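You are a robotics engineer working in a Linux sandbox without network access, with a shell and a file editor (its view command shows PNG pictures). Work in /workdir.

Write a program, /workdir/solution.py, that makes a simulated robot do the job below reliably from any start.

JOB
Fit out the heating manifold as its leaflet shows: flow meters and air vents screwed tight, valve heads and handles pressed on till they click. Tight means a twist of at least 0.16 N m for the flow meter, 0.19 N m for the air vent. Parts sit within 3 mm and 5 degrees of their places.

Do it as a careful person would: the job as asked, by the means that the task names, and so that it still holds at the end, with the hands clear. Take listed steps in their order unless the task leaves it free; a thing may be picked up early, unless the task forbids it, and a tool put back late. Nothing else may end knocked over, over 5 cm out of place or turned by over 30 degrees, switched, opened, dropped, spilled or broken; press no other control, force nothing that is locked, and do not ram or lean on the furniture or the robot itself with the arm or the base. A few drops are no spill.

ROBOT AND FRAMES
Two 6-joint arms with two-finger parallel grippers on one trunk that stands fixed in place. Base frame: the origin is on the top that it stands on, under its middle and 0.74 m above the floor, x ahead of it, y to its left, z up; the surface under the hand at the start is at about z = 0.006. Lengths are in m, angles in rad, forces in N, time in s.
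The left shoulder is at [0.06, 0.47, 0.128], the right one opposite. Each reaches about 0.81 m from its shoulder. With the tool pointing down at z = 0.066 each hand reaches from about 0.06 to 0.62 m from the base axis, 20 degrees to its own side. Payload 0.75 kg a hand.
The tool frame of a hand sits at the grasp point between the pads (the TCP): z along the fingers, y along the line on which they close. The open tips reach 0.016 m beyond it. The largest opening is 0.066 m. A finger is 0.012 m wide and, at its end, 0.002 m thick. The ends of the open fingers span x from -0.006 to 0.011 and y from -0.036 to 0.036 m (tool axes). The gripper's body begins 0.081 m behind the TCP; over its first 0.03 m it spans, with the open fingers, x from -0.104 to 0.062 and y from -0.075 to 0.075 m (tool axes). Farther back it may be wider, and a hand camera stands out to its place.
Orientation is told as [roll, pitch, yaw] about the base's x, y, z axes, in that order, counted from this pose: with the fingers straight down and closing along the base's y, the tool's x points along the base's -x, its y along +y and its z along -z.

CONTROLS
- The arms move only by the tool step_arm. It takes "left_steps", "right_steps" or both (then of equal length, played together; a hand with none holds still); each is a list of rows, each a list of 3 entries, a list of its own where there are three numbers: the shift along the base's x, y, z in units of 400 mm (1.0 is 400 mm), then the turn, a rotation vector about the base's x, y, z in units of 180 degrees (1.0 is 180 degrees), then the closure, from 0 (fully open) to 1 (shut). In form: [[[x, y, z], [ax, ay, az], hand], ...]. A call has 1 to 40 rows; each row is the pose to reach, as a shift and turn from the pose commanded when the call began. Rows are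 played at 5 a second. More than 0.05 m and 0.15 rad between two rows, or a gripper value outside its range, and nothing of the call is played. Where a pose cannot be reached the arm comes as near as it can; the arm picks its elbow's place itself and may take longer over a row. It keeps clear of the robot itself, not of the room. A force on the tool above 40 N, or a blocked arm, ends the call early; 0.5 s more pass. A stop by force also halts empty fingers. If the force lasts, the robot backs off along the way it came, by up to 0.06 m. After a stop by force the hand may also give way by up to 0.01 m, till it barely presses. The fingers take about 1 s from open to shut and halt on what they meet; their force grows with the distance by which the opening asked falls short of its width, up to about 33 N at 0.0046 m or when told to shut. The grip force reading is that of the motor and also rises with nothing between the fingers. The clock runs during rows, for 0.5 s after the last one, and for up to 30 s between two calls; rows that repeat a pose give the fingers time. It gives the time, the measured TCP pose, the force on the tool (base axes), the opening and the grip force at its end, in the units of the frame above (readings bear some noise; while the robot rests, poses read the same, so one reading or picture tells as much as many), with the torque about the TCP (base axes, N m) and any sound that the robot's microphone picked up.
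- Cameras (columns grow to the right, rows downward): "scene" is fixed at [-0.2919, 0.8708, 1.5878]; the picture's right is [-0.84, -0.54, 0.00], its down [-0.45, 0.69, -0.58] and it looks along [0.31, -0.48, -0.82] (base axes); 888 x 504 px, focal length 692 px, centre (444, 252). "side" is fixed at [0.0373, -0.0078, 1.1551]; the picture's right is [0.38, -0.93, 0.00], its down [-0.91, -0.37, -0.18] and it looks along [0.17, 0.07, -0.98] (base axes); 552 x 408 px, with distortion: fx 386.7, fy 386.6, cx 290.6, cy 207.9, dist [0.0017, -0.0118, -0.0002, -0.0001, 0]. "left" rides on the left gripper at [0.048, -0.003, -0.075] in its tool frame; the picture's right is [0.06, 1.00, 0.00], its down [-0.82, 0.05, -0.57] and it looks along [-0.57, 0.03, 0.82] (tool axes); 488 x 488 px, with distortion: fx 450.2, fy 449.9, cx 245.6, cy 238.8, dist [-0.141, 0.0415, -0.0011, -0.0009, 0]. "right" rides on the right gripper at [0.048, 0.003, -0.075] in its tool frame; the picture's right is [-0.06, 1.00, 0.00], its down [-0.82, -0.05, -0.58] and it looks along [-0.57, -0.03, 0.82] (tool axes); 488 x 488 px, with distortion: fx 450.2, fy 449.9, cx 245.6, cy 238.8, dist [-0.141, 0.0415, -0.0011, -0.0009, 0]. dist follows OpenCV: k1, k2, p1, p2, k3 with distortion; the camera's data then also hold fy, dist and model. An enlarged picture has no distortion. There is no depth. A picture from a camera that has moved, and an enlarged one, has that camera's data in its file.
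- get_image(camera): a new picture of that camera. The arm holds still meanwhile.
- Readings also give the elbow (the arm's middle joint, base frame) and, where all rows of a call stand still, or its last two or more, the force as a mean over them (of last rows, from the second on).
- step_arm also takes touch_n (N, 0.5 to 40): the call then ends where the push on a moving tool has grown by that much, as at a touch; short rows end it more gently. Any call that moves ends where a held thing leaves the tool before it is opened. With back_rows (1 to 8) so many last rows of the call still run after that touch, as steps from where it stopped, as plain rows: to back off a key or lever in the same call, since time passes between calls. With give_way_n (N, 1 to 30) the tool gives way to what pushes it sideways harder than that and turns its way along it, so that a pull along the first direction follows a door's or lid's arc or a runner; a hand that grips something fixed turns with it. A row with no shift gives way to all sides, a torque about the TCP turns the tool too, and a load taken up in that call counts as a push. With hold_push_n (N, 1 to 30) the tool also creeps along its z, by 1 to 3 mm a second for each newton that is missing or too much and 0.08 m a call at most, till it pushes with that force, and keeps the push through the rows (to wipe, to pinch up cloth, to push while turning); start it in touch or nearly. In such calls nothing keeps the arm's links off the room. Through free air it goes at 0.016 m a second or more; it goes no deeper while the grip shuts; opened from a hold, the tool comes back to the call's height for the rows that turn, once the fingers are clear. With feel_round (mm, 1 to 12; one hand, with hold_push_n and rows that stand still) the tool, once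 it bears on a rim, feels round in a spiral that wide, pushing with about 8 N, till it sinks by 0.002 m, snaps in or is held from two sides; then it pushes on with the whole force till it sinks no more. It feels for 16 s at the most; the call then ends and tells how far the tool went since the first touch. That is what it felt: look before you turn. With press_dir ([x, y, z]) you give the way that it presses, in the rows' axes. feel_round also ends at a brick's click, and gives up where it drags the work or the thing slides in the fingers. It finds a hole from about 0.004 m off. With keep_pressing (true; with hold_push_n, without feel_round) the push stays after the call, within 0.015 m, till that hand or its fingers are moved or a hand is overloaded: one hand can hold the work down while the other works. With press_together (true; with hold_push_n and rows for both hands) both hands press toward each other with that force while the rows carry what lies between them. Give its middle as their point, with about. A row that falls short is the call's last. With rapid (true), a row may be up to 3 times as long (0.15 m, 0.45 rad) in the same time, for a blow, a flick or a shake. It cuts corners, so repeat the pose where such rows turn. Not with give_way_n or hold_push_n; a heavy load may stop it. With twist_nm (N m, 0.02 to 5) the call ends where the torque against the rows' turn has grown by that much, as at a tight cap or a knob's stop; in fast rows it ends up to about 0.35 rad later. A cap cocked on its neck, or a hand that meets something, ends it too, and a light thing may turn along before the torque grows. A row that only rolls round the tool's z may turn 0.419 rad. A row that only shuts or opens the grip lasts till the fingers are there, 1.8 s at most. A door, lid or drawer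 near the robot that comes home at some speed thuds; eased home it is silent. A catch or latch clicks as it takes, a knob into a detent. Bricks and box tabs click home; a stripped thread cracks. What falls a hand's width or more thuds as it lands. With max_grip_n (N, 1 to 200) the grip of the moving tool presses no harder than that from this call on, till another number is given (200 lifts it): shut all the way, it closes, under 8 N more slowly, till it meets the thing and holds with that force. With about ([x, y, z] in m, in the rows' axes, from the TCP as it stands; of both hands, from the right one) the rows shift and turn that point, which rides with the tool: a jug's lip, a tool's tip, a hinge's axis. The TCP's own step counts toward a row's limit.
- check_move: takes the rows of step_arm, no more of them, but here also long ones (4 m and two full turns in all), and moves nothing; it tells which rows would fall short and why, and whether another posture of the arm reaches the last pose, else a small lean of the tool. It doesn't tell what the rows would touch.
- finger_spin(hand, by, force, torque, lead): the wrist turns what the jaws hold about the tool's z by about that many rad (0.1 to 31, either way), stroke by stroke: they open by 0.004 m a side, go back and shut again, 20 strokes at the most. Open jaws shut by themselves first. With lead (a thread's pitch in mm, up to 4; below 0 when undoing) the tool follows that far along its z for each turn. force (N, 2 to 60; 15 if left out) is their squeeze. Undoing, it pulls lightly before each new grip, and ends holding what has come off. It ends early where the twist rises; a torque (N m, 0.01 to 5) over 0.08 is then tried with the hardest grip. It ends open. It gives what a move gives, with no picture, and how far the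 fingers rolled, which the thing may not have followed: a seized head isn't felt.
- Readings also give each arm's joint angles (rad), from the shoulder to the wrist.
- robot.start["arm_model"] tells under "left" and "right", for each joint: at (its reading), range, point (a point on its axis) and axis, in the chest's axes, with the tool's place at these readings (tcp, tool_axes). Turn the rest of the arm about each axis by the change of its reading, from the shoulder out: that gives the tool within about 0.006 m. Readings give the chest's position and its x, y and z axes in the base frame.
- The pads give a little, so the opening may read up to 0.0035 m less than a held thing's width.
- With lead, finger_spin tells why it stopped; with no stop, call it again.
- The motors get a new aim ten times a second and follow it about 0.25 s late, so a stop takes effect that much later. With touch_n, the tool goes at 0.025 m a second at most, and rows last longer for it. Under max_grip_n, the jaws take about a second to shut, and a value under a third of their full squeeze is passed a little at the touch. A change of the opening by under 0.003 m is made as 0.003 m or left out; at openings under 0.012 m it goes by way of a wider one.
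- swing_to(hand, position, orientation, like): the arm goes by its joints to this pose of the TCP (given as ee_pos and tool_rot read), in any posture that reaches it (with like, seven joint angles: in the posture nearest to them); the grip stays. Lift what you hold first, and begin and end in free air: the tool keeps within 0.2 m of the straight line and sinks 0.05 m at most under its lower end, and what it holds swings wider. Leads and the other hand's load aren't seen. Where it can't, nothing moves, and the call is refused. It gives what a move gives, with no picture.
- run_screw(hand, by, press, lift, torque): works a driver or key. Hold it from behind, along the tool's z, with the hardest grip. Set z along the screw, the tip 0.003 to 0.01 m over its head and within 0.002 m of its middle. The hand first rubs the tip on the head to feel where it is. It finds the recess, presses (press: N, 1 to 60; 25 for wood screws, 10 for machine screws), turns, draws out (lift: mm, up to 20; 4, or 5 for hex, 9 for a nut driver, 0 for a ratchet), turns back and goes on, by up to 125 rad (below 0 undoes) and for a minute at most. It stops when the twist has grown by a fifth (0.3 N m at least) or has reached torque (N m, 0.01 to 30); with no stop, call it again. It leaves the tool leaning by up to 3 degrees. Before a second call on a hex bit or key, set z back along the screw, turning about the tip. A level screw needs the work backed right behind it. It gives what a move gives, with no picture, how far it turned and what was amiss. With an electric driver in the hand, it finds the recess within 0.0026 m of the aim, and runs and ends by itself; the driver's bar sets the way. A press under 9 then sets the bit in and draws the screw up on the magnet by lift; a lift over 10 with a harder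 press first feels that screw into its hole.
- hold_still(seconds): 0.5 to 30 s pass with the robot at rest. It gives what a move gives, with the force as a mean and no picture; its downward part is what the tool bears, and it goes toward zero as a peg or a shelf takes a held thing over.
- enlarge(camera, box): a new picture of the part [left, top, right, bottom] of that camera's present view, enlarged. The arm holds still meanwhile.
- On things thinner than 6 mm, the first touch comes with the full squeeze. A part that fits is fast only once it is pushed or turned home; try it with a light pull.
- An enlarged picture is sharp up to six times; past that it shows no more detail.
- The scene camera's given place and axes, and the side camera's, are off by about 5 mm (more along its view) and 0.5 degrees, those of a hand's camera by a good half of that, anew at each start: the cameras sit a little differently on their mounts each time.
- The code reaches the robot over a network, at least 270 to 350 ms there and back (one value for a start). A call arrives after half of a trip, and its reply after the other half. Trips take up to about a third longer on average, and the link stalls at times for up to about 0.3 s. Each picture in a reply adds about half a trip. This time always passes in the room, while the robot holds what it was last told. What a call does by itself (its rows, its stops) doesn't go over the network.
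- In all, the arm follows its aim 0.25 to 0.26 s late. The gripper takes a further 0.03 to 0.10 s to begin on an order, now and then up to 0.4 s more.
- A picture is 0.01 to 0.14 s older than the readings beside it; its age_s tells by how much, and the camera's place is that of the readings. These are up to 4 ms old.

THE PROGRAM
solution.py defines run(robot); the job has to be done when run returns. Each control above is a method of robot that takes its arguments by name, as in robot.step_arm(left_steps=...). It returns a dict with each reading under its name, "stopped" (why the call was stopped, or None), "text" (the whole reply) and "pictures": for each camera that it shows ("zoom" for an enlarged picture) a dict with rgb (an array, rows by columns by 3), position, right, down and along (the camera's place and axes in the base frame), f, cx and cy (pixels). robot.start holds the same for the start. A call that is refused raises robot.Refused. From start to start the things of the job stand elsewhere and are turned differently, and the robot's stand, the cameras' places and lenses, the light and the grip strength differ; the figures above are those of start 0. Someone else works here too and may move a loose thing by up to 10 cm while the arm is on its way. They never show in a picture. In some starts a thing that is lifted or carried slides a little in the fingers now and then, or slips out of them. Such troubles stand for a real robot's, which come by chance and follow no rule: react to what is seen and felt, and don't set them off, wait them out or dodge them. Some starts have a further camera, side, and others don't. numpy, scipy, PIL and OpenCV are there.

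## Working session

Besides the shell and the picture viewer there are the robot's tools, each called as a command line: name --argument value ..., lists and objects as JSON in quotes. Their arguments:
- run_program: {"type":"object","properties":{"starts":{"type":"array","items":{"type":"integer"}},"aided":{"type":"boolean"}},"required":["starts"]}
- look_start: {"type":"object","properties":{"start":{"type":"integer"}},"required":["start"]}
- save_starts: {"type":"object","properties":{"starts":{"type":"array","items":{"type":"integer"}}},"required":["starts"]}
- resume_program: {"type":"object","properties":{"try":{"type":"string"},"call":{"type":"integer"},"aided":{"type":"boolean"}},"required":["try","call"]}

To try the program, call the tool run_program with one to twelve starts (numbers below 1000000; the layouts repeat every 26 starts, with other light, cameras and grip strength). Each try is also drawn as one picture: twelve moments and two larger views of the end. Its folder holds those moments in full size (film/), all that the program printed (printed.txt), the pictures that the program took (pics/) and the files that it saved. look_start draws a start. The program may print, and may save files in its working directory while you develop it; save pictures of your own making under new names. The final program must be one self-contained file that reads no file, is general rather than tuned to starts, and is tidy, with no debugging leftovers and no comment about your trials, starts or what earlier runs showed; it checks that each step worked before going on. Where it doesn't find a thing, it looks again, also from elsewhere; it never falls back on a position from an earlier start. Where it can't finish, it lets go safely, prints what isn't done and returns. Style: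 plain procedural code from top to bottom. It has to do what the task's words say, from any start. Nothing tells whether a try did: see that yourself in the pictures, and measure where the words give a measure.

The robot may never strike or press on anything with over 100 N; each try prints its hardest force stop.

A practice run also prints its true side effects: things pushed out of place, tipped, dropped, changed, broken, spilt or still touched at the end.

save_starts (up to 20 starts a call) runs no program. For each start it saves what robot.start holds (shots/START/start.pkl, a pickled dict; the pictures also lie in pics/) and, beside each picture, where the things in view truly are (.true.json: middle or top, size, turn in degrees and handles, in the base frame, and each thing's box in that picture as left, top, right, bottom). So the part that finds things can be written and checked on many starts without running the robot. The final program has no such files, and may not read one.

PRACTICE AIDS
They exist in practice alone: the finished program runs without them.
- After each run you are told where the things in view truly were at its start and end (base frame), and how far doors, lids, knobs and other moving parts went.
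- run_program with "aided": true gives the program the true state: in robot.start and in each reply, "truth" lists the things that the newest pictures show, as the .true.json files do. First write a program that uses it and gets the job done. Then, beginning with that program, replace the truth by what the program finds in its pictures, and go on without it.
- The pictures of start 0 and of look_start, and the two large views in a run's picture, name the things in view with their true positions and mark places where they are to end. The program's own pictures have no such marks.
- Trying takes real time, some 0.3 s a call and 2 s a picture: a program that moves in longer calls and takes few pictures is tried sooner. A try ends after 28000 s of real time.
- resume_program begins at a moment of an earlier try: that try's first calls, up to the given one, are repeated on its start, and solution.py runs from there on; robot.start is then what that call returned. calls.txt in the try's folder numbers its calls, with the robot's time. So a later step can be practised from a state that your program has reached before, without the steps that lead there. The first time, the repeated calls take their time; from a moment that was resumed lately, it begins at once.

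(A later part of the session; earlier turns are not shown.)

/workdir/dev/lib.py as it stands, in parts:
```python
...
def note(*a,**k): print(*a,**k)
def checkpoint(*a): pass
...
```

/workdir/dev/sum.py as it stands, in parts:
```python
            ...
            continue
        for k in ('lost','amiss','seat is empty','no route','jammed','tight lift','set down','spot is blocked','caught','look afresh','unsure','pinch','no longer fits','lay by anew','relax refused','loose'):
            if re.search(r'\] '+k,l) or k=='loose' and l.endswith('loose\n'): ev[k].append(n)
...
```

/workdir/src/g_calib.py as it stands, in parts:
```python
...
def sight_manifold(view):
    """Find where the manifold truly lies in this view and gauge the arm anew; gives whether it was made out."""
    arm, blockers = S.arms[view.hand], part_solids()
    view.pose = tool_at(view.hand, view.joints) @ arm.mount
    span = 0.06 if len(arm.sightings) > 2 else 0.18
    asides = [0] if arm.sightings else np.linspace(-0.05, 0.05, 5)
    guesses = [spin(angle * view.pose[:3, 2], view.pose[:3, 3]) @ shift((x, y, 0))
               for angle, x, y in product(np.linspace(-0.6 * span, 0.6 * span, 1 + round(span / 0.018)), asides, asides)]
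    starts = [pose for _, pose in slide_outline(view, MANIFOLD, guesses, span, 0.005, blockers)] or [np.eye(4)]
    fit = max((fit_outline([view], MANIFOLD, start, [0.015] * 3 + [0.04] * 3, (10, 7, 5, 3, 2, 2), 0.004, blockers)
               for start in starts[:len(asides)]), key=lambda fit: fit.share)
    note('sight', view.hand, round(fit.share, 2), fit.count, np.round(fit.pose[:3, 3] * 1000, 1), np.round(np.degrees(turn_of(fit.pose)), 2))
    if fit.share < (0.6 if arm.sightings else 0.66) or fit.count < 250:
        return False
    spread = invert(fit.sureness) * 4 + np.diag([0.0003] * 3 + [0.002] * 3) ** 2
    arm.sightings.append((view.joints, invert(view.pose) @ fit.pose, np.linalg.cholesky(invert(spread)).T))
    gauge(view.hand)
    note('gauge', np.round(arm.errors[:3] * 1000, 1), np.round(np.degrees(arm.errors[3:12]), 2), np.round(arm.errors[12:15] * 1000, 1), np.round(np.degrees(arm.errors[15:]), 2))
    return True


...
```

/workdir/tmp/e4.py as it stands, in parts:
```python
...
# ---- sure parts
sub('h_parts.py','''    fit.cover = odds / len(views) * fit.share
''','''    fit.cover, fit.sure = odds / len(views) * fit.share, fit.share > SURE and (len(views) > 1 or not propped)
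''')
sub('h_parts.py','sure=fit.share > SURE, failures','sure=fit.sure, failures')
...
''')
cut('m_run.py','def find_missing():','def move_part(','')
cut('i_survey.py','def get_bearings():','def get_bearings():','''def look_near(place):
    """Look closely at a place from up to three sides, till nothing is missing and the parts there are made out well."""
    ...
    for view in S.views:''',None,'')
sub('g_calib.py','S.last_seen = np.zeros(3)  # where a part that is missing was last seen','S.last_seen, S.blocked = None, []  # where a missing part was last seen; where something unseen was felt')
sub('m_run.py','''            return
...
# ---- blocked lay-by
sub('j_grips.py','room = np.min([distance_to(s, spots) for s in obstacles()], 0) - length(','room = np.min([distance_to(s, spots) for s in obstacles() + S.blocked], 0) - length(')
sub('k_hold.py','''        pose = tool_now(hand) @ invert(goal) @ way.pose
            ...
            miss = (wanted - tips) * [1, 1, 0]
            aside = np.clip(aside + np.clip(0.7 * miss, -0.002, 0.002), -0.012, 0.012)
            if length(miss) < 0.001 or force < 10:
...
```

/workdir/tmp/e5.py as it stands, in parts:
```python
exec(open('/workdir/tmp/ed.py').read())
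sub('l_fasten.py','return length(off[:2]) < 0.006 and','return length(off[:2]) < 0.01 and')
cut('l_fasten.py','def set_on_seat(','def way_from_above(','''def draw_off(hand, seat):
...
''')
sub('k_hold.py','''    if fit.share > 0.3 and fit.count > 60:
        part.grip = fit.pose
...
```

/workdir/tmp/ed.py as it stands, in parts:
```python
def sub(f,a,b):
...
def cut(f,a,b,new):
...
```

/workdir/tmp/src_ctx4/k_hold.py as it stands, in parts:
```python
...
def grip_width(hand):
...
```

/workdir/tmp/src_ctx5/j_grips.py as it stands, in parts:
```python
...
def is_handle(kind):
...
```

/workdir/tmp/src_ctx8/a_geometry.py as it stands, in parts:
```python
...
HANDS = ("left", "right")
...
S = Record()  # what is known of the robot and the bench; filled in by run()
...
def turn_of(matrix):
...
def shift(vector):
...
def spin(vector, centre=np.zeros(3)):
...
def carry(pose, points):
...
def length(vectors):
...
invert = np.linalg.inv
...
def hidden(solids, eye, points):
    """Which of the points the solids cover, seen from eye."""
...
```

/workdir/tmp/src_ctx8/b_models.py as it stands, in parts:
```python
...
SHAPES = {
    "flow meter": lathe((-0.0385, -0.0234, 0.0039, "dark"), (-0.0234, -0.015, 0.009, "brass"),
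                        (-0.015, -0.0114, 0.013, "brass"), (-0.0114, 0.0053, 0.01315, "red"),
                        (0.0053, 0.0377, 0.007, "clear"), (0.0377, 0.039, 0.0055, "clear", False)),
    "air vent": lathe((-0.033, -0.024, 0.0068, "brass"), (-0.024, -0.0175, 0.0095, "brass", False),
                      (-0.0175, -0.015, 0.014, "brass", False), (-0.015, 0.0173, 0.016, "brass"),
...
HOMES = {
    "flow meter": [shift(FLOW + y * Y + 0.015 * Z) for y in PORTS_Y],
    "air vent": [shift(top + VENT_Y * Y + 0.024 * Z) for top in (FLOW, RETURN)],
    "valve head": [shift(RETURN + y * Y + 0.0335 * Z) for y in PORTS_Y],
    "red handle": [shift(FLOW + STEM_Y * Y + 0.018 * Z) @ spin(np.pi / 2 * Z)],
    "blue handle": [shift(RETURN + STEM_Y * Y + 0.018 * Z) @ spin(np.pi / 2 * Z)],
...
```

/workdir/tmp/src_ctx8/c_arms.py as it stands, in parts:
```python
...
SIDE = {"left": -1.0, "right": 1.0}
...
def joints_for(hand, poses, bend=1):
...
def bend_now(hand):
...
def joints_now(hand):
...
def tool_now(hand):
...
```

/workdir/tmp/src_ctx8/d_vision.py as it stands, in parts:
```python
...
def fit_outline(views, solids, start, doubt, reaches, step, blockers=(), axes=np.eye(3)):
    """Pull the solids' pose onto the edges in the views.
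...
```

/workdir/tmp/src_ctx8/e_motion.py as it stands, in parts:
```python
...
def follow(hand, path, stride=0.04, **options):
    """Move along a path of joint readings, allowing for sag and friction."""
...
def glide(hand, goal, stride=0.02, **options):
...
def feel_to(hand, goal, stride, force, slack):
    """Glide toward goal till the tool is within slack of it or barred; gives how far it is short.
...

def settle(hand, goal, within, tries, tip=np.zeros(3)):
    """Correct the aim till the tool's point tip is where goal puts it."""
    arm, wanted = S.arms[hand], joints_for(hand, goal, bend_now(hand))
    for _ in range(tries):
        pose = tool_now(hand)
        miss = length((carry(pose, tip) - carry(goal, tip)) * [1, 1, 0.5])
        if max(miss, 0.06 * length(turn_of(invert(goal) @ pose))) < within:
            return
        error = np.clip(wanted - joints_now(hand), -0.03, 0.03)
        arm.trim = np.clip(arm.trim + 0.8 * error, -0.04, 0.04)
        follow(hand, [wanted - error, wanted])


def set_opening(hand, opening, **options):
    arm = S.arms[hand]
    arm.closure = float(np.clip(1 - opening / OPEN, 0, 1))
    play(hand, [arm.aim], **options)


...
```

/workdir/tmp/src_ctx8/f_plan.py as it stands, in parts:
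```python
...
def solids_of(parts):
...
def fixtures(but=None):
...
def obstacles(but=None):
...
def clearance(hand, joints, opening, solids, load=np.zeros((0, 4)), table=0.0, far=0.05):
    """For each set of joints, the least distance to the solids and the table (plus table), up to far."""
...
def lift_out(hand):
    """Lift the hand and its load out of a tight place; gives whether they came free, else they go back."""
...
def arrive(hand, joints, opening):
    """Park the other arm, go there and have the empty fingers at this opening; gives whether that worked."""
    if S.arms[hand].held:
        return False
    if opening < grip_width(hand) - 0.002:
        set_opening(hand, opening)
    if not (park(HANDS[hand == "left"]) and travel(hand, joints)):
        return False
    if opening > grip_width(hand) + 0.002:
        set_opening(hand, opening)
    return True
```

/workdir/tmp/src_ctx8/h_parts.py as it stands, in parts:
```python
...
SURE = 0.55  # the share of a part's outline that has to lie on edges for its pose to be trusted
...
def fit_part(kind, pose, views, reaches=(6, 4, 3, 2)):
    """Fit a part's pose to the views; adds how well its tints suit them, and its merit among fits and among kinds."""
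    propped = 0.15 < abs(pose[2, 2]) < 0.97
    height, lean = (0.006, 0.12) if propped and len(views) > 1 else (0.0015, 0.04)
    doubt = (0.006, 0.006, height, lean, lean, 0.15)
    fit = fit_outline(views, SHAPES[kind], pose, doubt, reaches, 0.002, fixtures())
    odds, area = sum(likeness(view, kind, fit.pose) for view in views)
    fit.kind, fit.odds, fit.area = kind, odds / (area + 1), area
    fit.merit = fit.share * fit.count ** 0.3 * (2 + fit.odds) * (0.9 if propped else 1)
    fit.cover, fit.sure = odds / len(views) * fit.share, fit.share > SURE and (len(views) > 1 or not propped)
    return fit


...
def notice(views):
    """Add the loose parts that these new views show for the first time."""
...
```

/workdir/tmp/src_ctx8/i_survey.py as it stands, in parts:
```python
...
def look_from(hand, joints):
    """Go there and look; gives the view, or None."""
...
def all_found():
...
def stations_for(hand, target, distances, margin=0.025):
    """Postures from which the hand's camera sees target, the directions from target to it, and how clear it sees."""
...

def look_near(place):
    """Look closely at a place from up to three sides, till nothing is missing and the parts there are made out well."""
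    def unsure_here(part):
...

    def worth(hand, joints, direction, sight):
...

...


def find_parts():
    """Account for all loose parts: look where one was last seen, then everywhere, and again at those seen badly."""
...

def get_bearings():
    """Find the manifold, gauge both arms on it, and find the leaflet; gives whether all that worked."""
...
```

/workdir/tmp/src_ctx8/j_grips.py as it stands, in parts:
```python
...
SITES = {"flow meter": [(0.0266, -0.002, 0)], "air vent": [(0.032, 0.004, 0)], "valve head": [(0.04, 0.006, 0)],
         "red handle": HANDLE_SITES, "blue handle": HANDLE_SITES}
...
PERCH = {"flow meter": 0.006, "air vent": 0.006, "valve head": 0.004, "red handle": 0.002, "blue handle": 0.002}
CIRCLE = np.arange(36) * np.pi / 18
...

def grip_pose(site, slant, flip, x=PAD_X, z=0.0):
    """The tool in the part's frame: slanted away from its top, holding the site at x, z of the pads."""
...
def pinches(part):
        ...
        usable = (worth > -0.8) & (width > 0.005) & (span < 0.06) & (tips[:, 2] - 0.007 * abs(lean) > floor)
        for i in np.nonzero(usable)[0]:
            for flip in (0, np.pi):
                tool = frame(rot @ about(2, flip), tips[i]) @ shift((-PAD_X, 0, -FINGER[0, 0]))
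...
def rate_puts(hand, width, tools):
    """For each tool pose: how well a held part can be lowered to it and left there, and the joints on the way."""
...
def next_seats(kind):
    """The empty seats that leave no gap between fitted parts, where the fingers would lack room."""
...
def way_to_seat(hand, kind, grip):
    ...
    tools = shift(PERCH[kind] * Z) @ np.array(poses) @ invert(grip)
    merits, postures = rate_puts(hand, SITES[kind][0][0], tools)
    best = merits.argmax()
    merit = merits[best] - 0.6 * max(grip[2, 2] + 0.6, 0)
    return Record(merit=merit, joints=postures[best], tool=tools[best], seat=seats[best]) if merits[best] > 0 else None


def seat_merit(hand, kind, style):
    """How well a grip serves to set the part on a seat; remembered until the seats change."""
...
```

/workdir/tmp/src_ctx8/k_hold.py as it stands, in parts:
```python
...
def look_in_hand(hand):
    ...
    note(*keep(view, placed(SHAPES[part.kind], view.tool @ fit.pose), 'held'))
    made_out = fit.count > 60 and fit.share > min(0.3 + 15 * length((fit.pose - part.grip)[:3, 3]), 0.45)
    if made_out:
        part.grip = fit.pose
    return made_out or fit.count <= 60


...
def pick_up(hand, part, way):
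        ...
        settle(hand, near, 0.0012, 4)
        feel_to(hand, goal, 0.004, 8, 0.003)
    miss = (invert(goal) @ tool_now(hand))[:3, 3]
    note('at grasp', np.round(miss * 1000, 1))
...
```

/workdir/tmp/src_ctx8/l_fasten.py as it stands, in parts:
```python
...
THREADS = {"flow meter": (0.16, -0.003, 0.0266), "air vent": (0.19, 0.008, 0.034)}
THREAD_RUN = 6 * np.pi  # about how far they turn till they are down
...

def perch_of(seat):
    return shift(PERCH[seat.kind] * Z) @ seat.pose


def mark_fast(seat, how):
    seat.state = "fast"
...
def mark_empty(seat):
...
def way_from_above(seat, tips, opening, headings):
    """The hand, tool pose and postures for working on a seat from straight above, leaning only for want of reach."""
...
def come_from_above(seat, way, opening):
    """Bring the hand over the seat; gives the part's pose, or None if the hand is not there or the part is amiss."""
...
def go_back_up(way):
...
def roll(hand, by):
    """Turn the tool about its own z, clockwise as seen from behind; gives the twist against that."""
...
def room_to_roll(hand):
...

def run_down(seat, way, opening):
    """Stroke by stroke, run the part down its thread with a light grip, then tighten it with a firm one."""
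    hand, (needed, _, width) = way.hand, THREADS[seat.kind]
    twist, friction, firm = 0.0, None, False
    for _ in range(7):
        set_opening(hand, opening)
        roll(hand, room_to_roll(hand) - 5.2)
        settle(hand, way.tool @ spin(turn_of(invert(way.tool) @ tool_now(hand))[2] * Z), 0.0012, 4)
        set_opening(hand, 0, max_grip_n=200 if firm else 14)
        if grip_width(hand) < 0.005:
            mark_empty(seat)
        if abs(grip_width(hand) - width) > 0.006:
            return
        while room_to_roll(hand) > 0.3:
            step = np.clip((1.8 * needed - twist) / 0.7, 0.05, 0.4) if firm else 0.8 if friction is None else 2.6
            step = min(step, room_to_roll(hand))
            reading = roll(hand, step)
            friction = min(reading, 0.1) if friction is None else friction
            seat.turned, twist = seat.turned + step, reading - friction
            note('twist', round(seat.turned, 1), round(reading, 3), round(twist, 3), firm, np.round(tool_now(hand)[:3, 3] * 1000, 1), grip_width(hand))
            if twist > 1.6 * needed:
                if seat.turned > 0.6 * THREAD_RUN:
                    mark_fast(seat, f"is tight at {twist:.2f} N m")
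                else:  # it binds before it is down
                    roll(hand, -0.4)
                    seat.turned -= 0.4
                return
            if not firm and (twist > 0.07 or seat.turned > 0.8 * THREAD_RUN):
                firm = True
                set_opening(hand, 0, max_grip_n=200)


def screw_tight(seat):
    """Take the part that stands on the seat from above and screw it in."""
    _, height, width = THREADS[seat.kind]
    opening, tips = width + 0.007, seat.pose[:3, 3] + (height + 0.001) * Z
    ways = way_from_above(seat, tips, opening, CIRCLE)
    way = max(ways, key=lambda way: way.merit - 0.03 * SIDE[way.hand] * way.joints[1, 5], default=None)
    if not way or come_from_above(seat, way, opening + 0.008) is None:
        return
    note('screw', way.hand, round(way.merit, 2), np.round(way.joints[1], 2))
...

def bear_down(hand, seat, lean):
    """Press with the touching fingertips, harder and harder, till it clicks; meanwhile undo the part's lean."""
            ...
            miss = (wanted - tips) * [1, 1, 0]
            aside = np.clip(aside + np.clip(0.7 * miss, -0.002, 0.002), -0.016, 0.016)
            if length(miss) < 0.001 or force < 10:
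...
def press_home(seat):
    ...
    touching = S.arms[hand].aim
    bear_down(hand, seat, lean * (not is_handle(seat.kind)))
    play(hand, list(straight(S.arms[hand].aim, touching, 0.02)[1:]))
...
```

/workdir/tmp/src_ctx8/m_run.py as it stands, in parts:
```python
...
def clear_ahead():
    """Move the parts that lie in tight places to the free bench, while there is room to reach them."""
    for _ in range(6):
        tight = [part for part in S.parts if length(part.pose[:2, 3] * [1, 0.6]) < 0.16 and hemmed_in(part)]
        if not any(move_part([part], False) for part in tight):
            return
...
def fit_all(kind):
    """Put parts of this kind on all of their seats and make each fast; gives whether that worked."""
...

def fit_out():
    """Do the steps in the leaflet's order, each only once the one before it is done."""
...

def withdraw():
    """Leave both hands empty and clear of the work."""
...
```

```bash
cd /workdir && cp -r src tmp/src_ctx9 && sed -n 40,188p src/a_geometry.py && cat tmp/ed.py tmp/p8.py
```

```text
def spin(vector, centre=np.zeros(3)):
    rot = turn(vector)
    return frame(rot, centre - rot @ centre)


def carry(pose, points):
    return points @ pose[:3, :3].T + pose[:3, 3]


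def length(vectors):
    return np.linalg.norm(vectors, axis=-1)


def unit(vectors):
    return vectors / (length(vectors)[..., None] + 1e-12)


def angle_between(a, b):
    return np.arctan2(length(np.cross(a, b)), np.dot(a, b))


def axis_frame(axis, pos):
    """A frame with its z along axis and its x level."""
    z = unit(np.asarray(axis, float))
    x = unit(np.cross(Z, z)) if abs(z[2]) < 0.999 else unit(np.cross(Y, z))
    return frame(np.column_stack([x, np.cross(z, x), z]), pos)


invert = np.linalg.inv


# ---------------------------------------------------------------- solids

def prism(corners, half, pose, colour):
    """A convex polygon (counter-clockwise) drawn out along z."""
    corners = np.array(corners, float)
    normals = unit(np.roll(corners, -1, 0) - corners)[:, ::-1] * [1, -1]
    return Record(pose=pose, half=half, radius=length(corners).max(), corners=corners, normals=normals,
                  offsets=(normals * corners).sum(1), colour=colour, sharp=True)


def box(x, y, z, colour=None):
    a, b = (x[1] - x[0]) / 2, (y[1] - y[0]) / 2
    return prism([(a, b), (-a, b), (-a, -b), (a, -b)], (z[1] - z[0]) / 2, shift(np.mean([x, y, z], 1)), colour)


def rod(a, b, radius, colour=None, sharp=True):
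    """A cylinder from a to b; with a equal to b, the rim of an upright hole. Sharp: its edges show."""
    a, b = np.array(a, float), np.array(b, float)
    return Record(pose=axis_frame(b - a if length(b - a) else Z, (a + b) / 2), half=length(b - a) / 2,
                  radius=radius, corners=None, colour=colour, sharp=sharp)


def lathe(*sections):
    return [rod(low * Z, high * Z, *rest) for low, high, *rest in sections]


def placed(solids, pose):
    return [Record(**{**vars(s), "pose": pose @ s.pose}) for s in solids]


def corners_of(solid):
    around = np.arange(16) * np.pi / 8
    flat = solid.radius * np.column_stack([np.cos(around), np.sin(around)]) if solid.corners is None else solid.corners
    return carry(solid.pose, np.column_stack([np.repeat(flat, 2, 0), np.tile([-solid.half, solid.half], len(flat))]))


def surface_of(solids, step=0.002):
    """Points all over the solids' sides and ends."""
    points = []
    for solid in solids:
        low, high = corners_of(solid).reshape(-1, 2, 3).swapaxes(0, 1)
        ring = np.vstack([np.linspace(a, b, 1 + int(length(b - a) / step), False)
                          for a, b in zip(low, np.roll(low, -1, 0))])
        rise = np.linspace(0, 1, 2 + int(2 * solid.half / step))[:, None, None] * (high[0] - low[0])
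        inner = np.vstack([low.mean(0) + scale * (ring[::2] - low.mean(0)) for scale in (0.4, 0.7)])
        points += [(ring + rise).reshape(-1, 3), (inner + rise[[0, -1]]).reshape(-1, 3)]
    return np.vstack(points)


def distance_to(solid, points):
    local = (points - solid.pose[:3, 3]) @ solid.pose[:3, :3]
    if solid.corners is None:
        side = np.hypot(local[..., 0], local[..., 1]) - solid.radius
    else:
        side = (local[..., :2] @ solid.normals.T - solid.offsets).max(-1)
    end = np.abs(local[..., 2]) - solid.half
    return np.hypot(np.maximum(side, 0), np.maximum(end, 0)) + np.minimum(np.maximum(side, end), 0)


def ray_entry(solid, eye, rays, shrink=0.0):
    """How far along each ray (in units of its length) the solid is entered; inf if it is missed."""
    o, d = (eye - solid.pose[:3, 3]) @ solid.pose[:3, :3], rays @ solid.pose[:3, :3] + 1e-12
    ends = (np.array([[-1], [1]]) * (solid.half - shrink) - o[2]) / d[:, 2]
    near, far = ends.min(0), ends.max(0)
    if solid.corners is None:
        a, b = d[:, 0] ** 2 + d[:, 1] ** 2, d[:, :2] @ o[:2]
        root = np.sqrt(np.maximum(b * b - a * (o[:2] @ o[:2] - (solid.radius - shrink) ** 2), 0))
        near, far = np.maximum(near, (-b - root) / a), np.minimum(far, (-b + root) / a)
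    else:
        rate = solid.normals @ d[:, :2].T
        cut = (solid.offsets - shrink - solid.normals @ o[:2])[:, None] / rate
        near = np.maximum(near, np.where(rate < 0, cut, -np.inf).max(0))
        far = np.minimum(far, np.where(rate > 0, cut, np.inf).min(0))
    return np.where((near < far) & (far > 0), near, np.inf)


def hidden(solids, eye, points):
    """Which of the points the solids cover, seen from eye."""
    covered, rays = np.zeros(len(points), bool), points - eye
    solids = [s for s in solids if s.half > 0.0006]
    if not solids or not len(points):
        return covered
    centres = np.array([s.pose[:3, 3] for s in solids]) - eye
    aside = (centres ** 2).sum(1) - ((unit(rays) @ centres.T) ** 2).max(0)
    for solid, squared in zip(solids, aside):
        if squared < solid.radius ** 2 + solid.half ** 2:
            covered |= ray_entry(solid, eye, rays, 0.0005) < 1
    return covered


def outline(solids, eye, step):
    """Points along the edges and contours of solids as seen from eye, with their tangents."""
    points, tangents = [], []
    for solid in (s for s in solids if s.sharp):
        ends = (-solid.half, solid.half) if solid.half else (0,)
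        flat, runs, lines = solid.corners, [], []
        if flat is None:
            count = max(int(9 * solid.radius / step), 10)
            around = np.arange(count) * 2 * np.pi / count
            ring = np.column_stack([np.cos(around), np.sin(around), 0 * around])
            runs = [(ring * solid.radius + z * Z, ring[:, [1, 0, 2]] * [-1, 1, 0]) for z in ends]
            e = (eye - solid.pose[:3, 3]) @ solid.pose[:3, :3]
            spread = np.arccos(solid.radius / max(length(e[:2]), solid.radius))
            graze = np.arctan2(e[1], e[0]) + np.array([-spread, spread])
            flat = solid.radius * np.column_stack([np.cos(graze), np.sin(graze)])
        else:
            lines = [((*a, z), (*b, z)) for a, b in zip(flat, np.roll(flat, -1, 0)) for z in ends]
        for a, b in np.array(lines + [((*p, -solid.half), (*p, solid.half)) for p in flat]):
            count = round(length(b - a) / step)
            along = (np.arange(count)[:, None] + 0.5) / max(count, 1)
            runs.append((a + along * (b - a), np.tile(unit(b - a), (count, 1))))
        points.append(carry(solid.pose, np.vstack([p for p, _ in runs])))
        tangents.append(np.vstack([t for _, t in runs]) @ solid.pose[:3, :3].T)
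    return np.vstack(points), np.vstack(tangents)


def sub(f,a,b):
    f='/workdir/src/'+f; s=open(f).read(); assert s.count(a)==1,(f,s.count(a),a); open(f,'w').write(s.replace(a,b))
def cut(f,a,b,new):
    f='/workdir/src/'+f; s=open(f).read(); i=s.index(a); j=s.index(b,i) if b else len(s); open(f,'w').write(s[:i]+new+s[j:])
import glob,re,sys,numpy as np
num=lambda s:[float(x) for x in re.findall(r'-?\d+\.?\d*(?:e-?\d+)?',s)]
for f in sorted(glob.glob('/workdir/runs/0*/log.txt')):
    run=f.split('/')[-2]
    if run<sys.argv[1]: continue
    L=open(f).read().splitlines(); cur=None
    def flush():
        if cur and abs(cur['p'][0])<60 and abs(cur['p'][1])<180:
            n=cur['n']; tz=n[7]+16*n[13]
            print(run[:3],run[9:].ljust(5),cur['c'].ljust(5),cur['k'][:5],np.array(cur['p'],int),'depth %4.0f'%(cur['p'][2]-tz),'y',n[8:11],'z',n[11:14],'w',n[14],n[15],'|',cur.get('g',''),cur.get('w',''),cur.get('t',''),'|',' '.join(cur['ev']))
    for l in L:
        c=l[1:l.find(']')]; b=l[l.find(']')+2:]
        if b.startswith('pinch'):
            flush(); n=num(b); n=n[:3]+[0]+n[3:]; cur=dict(c=c,k=b[6:],p=n[:3],n=n,ev=[])
        elif b.startswith('choose') or b.startswith('screw') or b.startswith('look afresh'): flush(); cur=None
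        elif cur:
            if b.startswith('at grasp'): cur['g']=num(b)
            elif 'max_grip_n' in b and 'w' not in cur: cur['w']=re.search(r'w=([\d.]+)',b).group(1)
            elif b.startswith('tight lift'): cur['t']='tight %s %s'%(num(b)[0],num(b)[-1])
            elif re.match('lost|laid|jammed|set down|to seat',b): cur['ev'].append(b.split()[0])
    flush()
```

```bash
cd /workdir && python3 dev/sum.py 046; python3 tmp/p8.py 036 | tail -60
```

```text
046_start2002 1184 twists .26 .26 .29 .28 .36 .35 | unsure 64,372; pinch 96,124,466,643; lost 334
046_start2003 2597 twists .29 .29 .29 .26 .34 .33 | pinch 200,396,2385; look afresh 1713; unsure 1748,1751; blocked 1798
046_start2004 1125 twists .4 .26 .28 .27 .31 .35 | pinch 64; tight lift 75; set down 83
046_start2006 1052 twists .29 .29 .25 .31 .32 .32 | unsure 64
046_start3000 1168 twists .31 .27 .28 .3 .40 .51 | pinch 83,373; tight lift 302
046_start3001 1257 twists .27 .27 .27 .30 .33 .32 | pinch 80,1041; unsure 867
046_start3002 1216 twists .31 .28 .31 .28 .36 .34 | pinch 64,88; unsure 690; tight lift 1023
046_start3003 1119 twists .26 .27 .31 0.0 | unsure 67,962; seat is empty 468; look afresh 628,795,1118
046_start3004 1324 twists .3 .03 .27 .29 .29 .35 .31 | unsure 86; pinch 89,114,140,530; forcestop 384,386,388,390,392; loose 396; lost 729
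046_start3005 1246 twists .29 .26 .31 .29 .50 .30 | unsure 64; pinch 67; blocked 782,790
046_start3006 842 twists .28 .27 .26 .30 .32 | unsure 64,835,838; pinch 70,89,150,165,201,665,685; lost 85,189,681,706,728,750; tight lift 698,720,742; look afresh 757,797,841
046_start3007 1221 twists .34 .26 .29 .28 .33 .31 | pinch 109,426
036 31    67    air v [ -3 -69  29] depth  -10 y [0.0, -1.0, 0.0] z [0.0, 0.0, -1.0] w 0.046 0.06 | [-0.5, -0.0, -1.2] 0.0437  | lost
036 31    164   air v [ -2 -76  28] depth   -8 y [0.0, -1.0, 0.0] z [0.12, 0.0, -0.99] w 0.044 0.064 | [1.0, -0.4, -0.8] 0.0472  | laid
036 33    108   air v [  8 -57  29] depth    5 y [0.0, -1.0, 0.0] z [0.12, 0.0, -0.99] w 0.033 0.04 | [-1.2, 0.1, -2.0] 0.0309 tight 0.9 -1.05 | lost
036 33    135   air v [  6 -59  28] depth    2 y [0.0, -1.0, 0.0] z [0.12, 0.0, -0.99] w 0.033 0.04 | [0.5, 0.3, -0.5] 0.0309 tight 1.7 -1.05 | laid
037 10    67    air v [  -7 -118   28] depth    4 y [0.0, 1.0, 0.0] z [0.12, 0.0, -0.99] w 0.054 0.064 | [-0.4, 0.2, 0.5] 0.0519  | laid
037 11    64    air v [ -8 -20  29] depth  -10 y [0.0, 1.0, 0.0] z [0.0, 0.0, -1.0] w 0.045 0.06 | [0.1, -0.2, -1.6] 0.042  | laid
037 12    67    air v [  2 -69  29] depth    5 y [0.0, 1.0, 0.0] z [0.12, 0.0, -0.99] w 0.056 0.066 | [-1.4, -1.5, -0.6] 0.0531  | laid
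037 16    64    air v [   1 -123   28] depth    2 y [0.0, 1.0, 0.0] z [0.12, 0.0, -0.99] w 0.055 0.066 | [-1.7, 2.3, -1.9] 0.0528  | laid
037 16    91    air v [ 7 32 27] depth    5 y [0.0, 1.0, 0.0] z [0.12, 0.0, -0.99] w 0.055 0.064 | [1.1, 0.1, 1.8] 0.0522  | laid
037 2     64    air v [  3 -28  28] depth    8 y [0.0, 1.0, 0.0] z [0.12, 0.0, -0.99] w 0.048 0.056 | [-0.1, -0.2, -1.5] 0.032 tight 2.7 -1.05 | set
040 57    71    air v [ -3 -69  29] depth   -7 y [0.0, 1.0, 0.0] z [0.12, 0.0, -0.99] w 0.046 0.06 | [-1.7, 1.4, -3.8] 0.043  | laid
040 59    83    air v [  8 -57  28] depth    5 y [0.0, -1.0, 0.0] z [0.12, 0.0, -0.99] w 0.032 0.04 | [0.5, 0.6, -0.1] 0.0313 tight 1.7 -1.05 | lost
040 59    110   air v [  7 -35  27] depth    2 y [0.0, -1.0, 0.0] z [0.12, 0.0, -0.99] w 0.032 0.04 |    | 
040 59    114   air v [  5 -35  28] depth    8 y [0.0, 1.0, 0.0] z [0.12, 0.0, -0.99] w 0.032 0.04 |    | 
040 59    117   air v [  4 -34  28] depth    2 y [0.0, 1.0, 0.0] z [0.12, 0.0, -0.99] w 0.032 0.04 | [-1.0, 1.5, -4.8] 0.0307 tight 0.6 -1.05 | lost
046 2004  64    air v [  3 -28  28] depth   11 y [0.0, 1.0, 0.0] z [0.12, 0.0, -0.99] w 0.049 0.056 | [-0.5, 0.3, -1.0] 0.0301 tight 1.6 -1.05 | set
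046 3000  83    air v [  -7 -118   28] depth    2 y [0.0, -1.0, 0.0] z [0.0, 0.0, -1.0] w 0.054 0.064 | [0.9, 1.4, -2.6] 0.0522  | laid
046 3001  80    air v [ -8 -20  29] depth  -10 y [0.0, 1.0, 0.0] z [0.0, 0.0, -1.0] w 0.046 0.06 | [-0.1, 0.8, 0.9] 0.0472  | laid
046 3002  64    air v [  2 -69  29] depth    5 y [0.0, 1.0, 0.0] z [0.12, 0.0, -0.99] w 0.055 0.066 | [0.1, 0.7, -0.8] 0.0529  | laid
046 3006  70    air v [   1 -123   30] depth    8 y [0.0, 1.0, 0.0] z [0.12, 0.0, -0.99] w 0.055 0.066 | [-0.4, 0.4, -0.5] 0.0517  | lost
046 3006  150   air v [ 7 32 27] depth    5 y [0.0, 1.0, 0.0] z [0.12, 0.0, -0.99] w 0.055 0.064 | [0.1, 1.5, -7.4]   | 
046 3006  165   air v [ 7 32 28] depth    2 y [0.0, -1.0, 0.0] z [0.12, 0.0, -0.99] w 0.052 0.064 | [-2.5, 1.5, -5.9] 0.0489  | lost
046 3006  665   air v [ 3 22 28] depth   -4 y [0.0, 1.0, 0.0] z [0.12, 0.0, -0.99] w 0.051 0.064 | [1.4, 1.2, -3.3] 0.0472  | lost
046 3006  685   air v [-1 27 29] depth   -2 y [0.0, 1.0, 0.0] z [0.12, 0.0, -0.99] w 0.034 0.044 | [1.3, 0.9, -2.1] 0.0301 tight 1.2 1.05 | lost
046 3006  710   air v [ 4 26 28] depth   -1 y [0.0, 1.0, 0.0] z [0.12, 0.0, -0.99] w 0.031 0.04 | [0.9, 1.1, -1.7] 0.0307 tight 2.1 1.05 | lost
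046 3006  732   air v [20 33 28] depth   -4 y [0.0, 1.0, 0.0] z [0.3, 0.0, -0.96] w 0.031 0.04 | [-1.5, -0.3, -2.6] 0.0293 tight 2.3 1.05 | lost
```

```bash
cd /workdir && cat > tmp/e1.py <<'EOF'
exec(open('/workdir/tmp/ed.py').read())
# settle
cut('e_motion.py','def settle(','def set_opening(','''def settle(hand, goal, within, tries, tip=np.zeros(3)):
    """Correct the aim till the tool's point tip is where goal puts it, or till the hand meets something."""
    arm, wanted = S.arms[hand], joints_for(hand, goal, bend_now(hand))
    for _ in range(tries):
        pose = tool_now(hand)
        miss = length((carry(pose, tip) - carry(goal, tip)) * [1, 1, 0.5])
        if max(miss, 0.06 * length(turn_of(invert(goal) @ pose))) < within:
            return
        error = np.clip(wanted - joints_now(hand), -0.03, 0.03)
        arm.trim = np.clip(arm.trim + 0.8 * error, -0.04, 0.04)
        if follow(hand, [wanted - error, wanted])["stopped"]:
            return


''')
# arrive
sub('f_plan.py','''    if opening < grip_width(hand) - 0.002:
        set_opening(hand, opening)
''','''    if opening < grip_width(hand) - 0.002:
        if clearance(hand, joints_now(hand)[None], opening, obstacles())[0] < 0.01:
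            note('lift before narrowing')
            lift_out(hand)
        set_opening(hand, opening)
''')
sub('g_calib.py','''    guesses = [spin(angle * view.pose[:3, 2], view.pose[:3, 3]) @ shift((x, y, 0))
               for angle, x, y in product(np.linspace(-0.6 * span, 0.6 * span, 1 + round(span / 0.018)), asides, asides)]
''','''    angles = np.linspace(-0.6 * span, 0.6 * span, 1 + round(span / 0.018))
    guesses = [spin(angle * view.pose[:3, 2], view.pose[:3, 3]) @ shift((x, y, 0))
               for angle, x, y in product(angles, asides, asides)]
''')
sub('h_parts.py','''    fit.cover, fit.sure = odds / len(views) * fit.share, fit.share > SURE and (len(views) > 1 or not propped)
''','''    fit.cover = odds / len(views) * fit.share
    fit.sure = fit.share > SURE and fit.odds > 0.5 and (len(views) > 1 or not propped)
''')
# stations
cut('i_survey.py','def look_near(','def find_parts(','''def stations_round(target):
    """Up to three hands and postures from which target is seen closely, each from another side."""
    def worth(hand, joints, direction, sight):
        far = np.abs(joints - joints_now(hand)).max()
        return 2 * sight + direction[2] - 0.1 * far - sum(direction @ other[2] for other in chosen)

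    options = [(hand, *option) for hand in HANDS for option in zip(*stations_for(hand, target, (0.26, 0.32)))]
    chosen = []
    while options and len(chosen) < 3:
        chosen.append(max(options, key=lambda option: worth(*option)))
    return [option[:2] for option in chosen]


def look_near(place):
    """Look closely at a place, till nothing is missing and the parts there are made out well."""
    def unsure_here(part):
        return not part.sure and length(part.pose[:2, 3] - place[:2]) < 0.08

    S.views = []
    for hand, joints in stations_round(np.append(place[:2], 0.02)):
        if (not all_found() or any(map(unsure_here, S.parts))) and look_from(hand, joints):
            S.parts = [part for part in S.parts if not unsure_here(part)]
            notice(S.views)
    for part in filter(unsure_here, S.parts):
        part.sure = True


''')
# pinches
sub('j_grips.py','''        for i in np.nonzero(usable)[0]:
''','''        worth += 110 * np.clip(places[:, 1], 0, 0.01)
        for i in np.nonzero(usable)[0]:
''')
sub('j_grips.py','''    merits, postures = rate_puts(hand, SITES[kind][0][0], tools)
    best = merits.argmax()
''','''    merits, postures = rate_puts(hand, SITES[kind][0][0], tools)
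    fitted, eyes = solids_of(seat for seat in S.seats if seat.state != "empty"), tools @ S.arms[hand].mount
    blind = np.hstack([hidden(fitted, perch_of(seat)[:3, 3], its[:, :3, 3])
                       for seat, its in zip(next_seats(kind), np.split(eyes, len(next_seats(kind))))])
    merits = np.where(merits > 0, np.maximum(merits - 0.4 * blind, 0.01), -1)
    best = merits.argmax()
''')
sub('k_hold.py','''    made_out = fit.count > 60 and fit.share > min(0.3 + 15 * length((fit.pose - part.grip)[:3, 3]), 0.45)
    if made_out:
        part.grip = fit.pose
    return made_out or fit.count <= 60
''','''    slid = length((fit.pose - part.grip)[:3, 3])
    in_sight = fit.count > 60 + 6000 * slid
    made_out = in_sight and fit.share > min(0.3 + 15 * slid, 0.45)
    if made_out:
        part.grip = fit.pose
    return made_out or not in_sight
''')
sub('k_hold.py','''        feel_to(hand, goal, 0.004, 8, 0.003)
    miss''','''        if 0.002 < feel_to(hand, goal, 0.004, 8, 0.003) < 0.009:
            settle(hand, goal, 0.0012, 2)
    miss''')
cut('l_fasten.py','def run_down(','def bear_down(','''def turn_stroke(hand, seat, friction):
    """With the shut fingers, turn the part as far as the wrist goes; gives whether it needs a further stroke."""
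    needed, twist = THREADS[seat.kind][0], 0.0


''' if 0 else '''def run_down(seat, way, opening):
    """Stroke by stroke, run the part down its thread with a light grip, then tighten it with a firm one."""
    hand, (needed, _, width) = way.hand, THREADS[seat.kind]
    twist, friction, firm = 0.0, None, False
    for _ in range(7):
        # The open fingers go back higher up, where they pass over the neighbours.
        set_opening(hand, opening)
        glide(hand, shift(0.018 * Z) @ rolled_as_now(way), 0.008)
        roll(hand, room_to_roll(hand) - 5.2)
        goal = rolled_as_now(way)
        settle(hand, shift(0.016 * Z) @ goal, 0.0015, 3)
        glide(hand, goal, 0.004)
        settle(hand, goal, 0.0012, 4)
        if length((tool_now(hand) - goal)[:3, 3]) > 0.006:
            note('not there')
            return
        set_opening(hand, 0, max_grip_n=200 if firm else 14)
        if grip_width(hand) < 0.005:
            mark_empty(seat)
        if abs(grip_width(hand) - width) > 0.006:
            return
        while room_to_roll(hand) > 0.3:
            step = np.clip((1.8 * needed - twist) / 0.7, 0.05, 0.4) if firm else 0.8 if friction is None else 2.6
            step = min(step, room_to_roll(hand))
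            reading = roll(hand, step)
            friction = min(reading, 0.1) if friction is None else friction
            seat.turned, twist = seat.turned + step, reading - friction
            note('twist', round(seat.turned, 1), round(reading, 3), round(twist, 3), firm, np.round(tool_now(hand)[:3, 3] * 1000, 1), grip_width(hand))
            if twist > 1.6 * needed:
                if seat.turned > 0.6 * THREAD_RUN:
                    mark_fast(seat, f"is tight at {twist:.2f} N m")
                else:  # it binds before it is down
                    roll(hand, -0.4)
                    seat.turned -= 0.4
                return
            if not firm and (twist > 0.07 or seat.turned > 0.8 * THREAD_RUN):
                firm = True
                set_opening(hand, 0, max_grip_n=200)


def screw_tight(seat):
    """Take the part that stands on the seat from above and screw it in."""
    _, height, width = THREADS[seat.kind]
    opening, tips = width + 0.007, seat.pose[:3, 3] + (height + 0.001) * Z
    ways = way_from_above(seat, tips, opening, CIRCLE)
    way = max(ways, key=lambda way: way.merit - 0.03 * SIDE[way.hand] * way.joints[1, 5], default=None)
    if not way or come_from_above(seat, way, opening + 0.008) is None:
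        return
    note('screw', way.hand, round(way.merit, 2), np.round(way.joints[1], 2))
    run_down(seat, way, opening)
    set_opening(way.hand, opening + 0.004, max_grip_n=200)
    go_back_up(way)


''')
sub('l_fasten.py','''def run_down(''','''def rolled_as_now(way):
    return way.tool @ spin(turn_of(invert(way.tool) @ tool_now(way.hand))[2] * Z)


def run_down(''')
sub('l_fasten.py','''def perch_of(seat):
    return shift(PERCH[seat.kind] * Z) @ seat.pose


''','')
sub('j_grips.py','''def grip_pose(''','''def perch_of(seat):
    return shift(PERCH[seat.kind] * Z) @ seat.pose


def grip_pose(''')
sub('l_fasten.py','-0.002, 0.002), -0.016, 0.016)','-0.002, 0.002), -0.012, 0.012)')
sub('l_fasten.py','''bear_down(hand, seat, lean * (not is_handle(seat.kind)))''','''bear_down(hand, seat, lean * (0 if is_handle(seat.kind) else 0.6))''')
sub('m_run.py','''    for _ in range(6):
        tight''','''    for _ in range(16):
        tight''')
cut('m_run.py','def fit_out(','def withdraw(','''def look_over_seats():
    """See that the parts made fast are still on their seats; a seat that is plainly bare is marked so."""
    def shares(seat):
        fits = [fit_outline([view], SHAPES[seat.kind], seat.pose, [0.002] * 3 + [0.03] * 3, (5, 3, 2, 2), 0.0015,
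                            fixtures(seat)) for view in S.views]
        return [fit.share for fit in fits if fit.count > 120]

    S.views = []
    for seat in [seat for seat in S.seats if seat.state == "fast"]:
        stations = stations_round(seat.pose[:3, 3] + 0.03 * Z) if max(shares(seat), default=0) < 0.5 else []
        while stations and max(shares(seat), default=0) < 0.5:
            look_from(*stations.pop(0))
        note('over', seat.kind, np.round(seat.pose[:2, 3] * 1000), np.round(shares(seat), 2))
        if max(shares(seat), default=1) < 0.4:
            mark_empty(seat)
    S.views = []


def fit_out():
    """Do the steps in the leaflet's order, each only once those before it are done."""
    if not get_bearings():
        print("The manifold could not be made out.")
        return
    notice(S.views)
    find_parts()
    checkpoint('surveyed')
    clear_ahead()
    for _ in range(2 * len(HOMES)):
        due = [seat.kind for seat in S.seats if seat.state != "fast"]
        if not (due and fit_all(due[0])):
            return
        look_over_seats()


''')
EOF
python3 tmp/e1.py && python3 build.py && python3 dev/lint.py; cat exp/full.py; dev/log.sh 046_start3003 440 475 | cut -c1-200
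```

```text
2075 lines
unused top ['run'] twice []
default surface_of step never given
default finger_points count never given
unused in relax {None}
default between step never given
default route margin never given
default slide_tints span never given
default views_of most never given
attrs never read []
result never used gauge
result never used look_near
result never used bear_down
result never used look_over_seats
[441] on seat 0.76 312 [0.2 0.1 5.5] [-0.1 -0.2 0.]
[441] screw left 2.0 [0.89 0.58 1.02 -0. 1.51 2.54]
[451] twist 0.8 0.102 0.002 False [45.1 75.4 138.3] 0.0248
[452] twist 3.4 0.087 -0.013 False [45. 75.2 137.7] 0.0248
[453] twist 5.2 0.033 -0.067 False [44.9 75.3 137.4] 0.0248
[460] twist 7.8 0.061 -0.039 False [45.1 75. 133.5] 0.025
[461] twist 10.4 0.081 -0.019 False [45. 74.9 133.] 0.025
[468] seat is empty
[470] SEAT flow meter empty
```

```bash
cd /workdir && cat > tmp/e2.py <<'EOF'
exec(open('/workdir/tmp/ed.py').read())
sub('m_run.py','''            mark_empty(seat)
    S.views = []
''','''            mark_empty(seat)
''')
sub('m_run.py','''for part in tight):''','''for part in sorted(tight, key=lambda part: part.failures)):''')
EOF
python3 tmp/e2.py; sed -i "s/'relax refused','loose'/'relax refused','not there','lift before','loose'/" dev/sum.py; python3 build.py && python3 dev/lint.py | head -3; awk 'length>120' solution.py; python3 build.py full; ls -la exp
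```

```text
2074 lines
unused top ['run'] twice []
default surface_of step never given
default finger_points count never given
2178 lines
total 64
drwxr-xr-x  2 agent agent 4096 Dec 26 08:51 .
drwxr-xr-x 10 agent agent 4096 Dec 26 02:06 ..
-rw-r--r--  1 agent agent 1729 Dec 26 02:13 body.py
-rw-r--r--  1 agent agent   59 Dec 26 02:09 cal.py
-rw-r--r--  1 agent agent 7300 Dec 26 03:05 common.py
-rw-r--r--  1 agent agent  212 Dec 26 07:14 cont.py
-rw-r--r--  1 agent agent 1571 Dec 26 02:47 e1.py
-rw-r--r--  1 agent agent  479 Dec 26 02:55 e2.py
-rw-r--r--  1 agent agent  698 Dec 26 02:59 e3.py
-rw-r--r--  1 agent agent  312 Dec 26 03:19 e4.py
-rw-r--r--  1 agent agent  847 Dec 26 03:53 e5.py
-rw-r--r--  1 agent agent    0 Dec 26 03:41 full.py
-rw-r--r--  1 agent agent 3009 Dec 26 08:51 old.py
-rw-r--r--  1 agent agent  806 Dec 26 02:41 probe.py
-rw-r--r--  1 agent agent  518 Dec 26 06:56 probe2.py
-rw-r--r--  1 agent agent   96 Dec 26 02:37 survey.py
```

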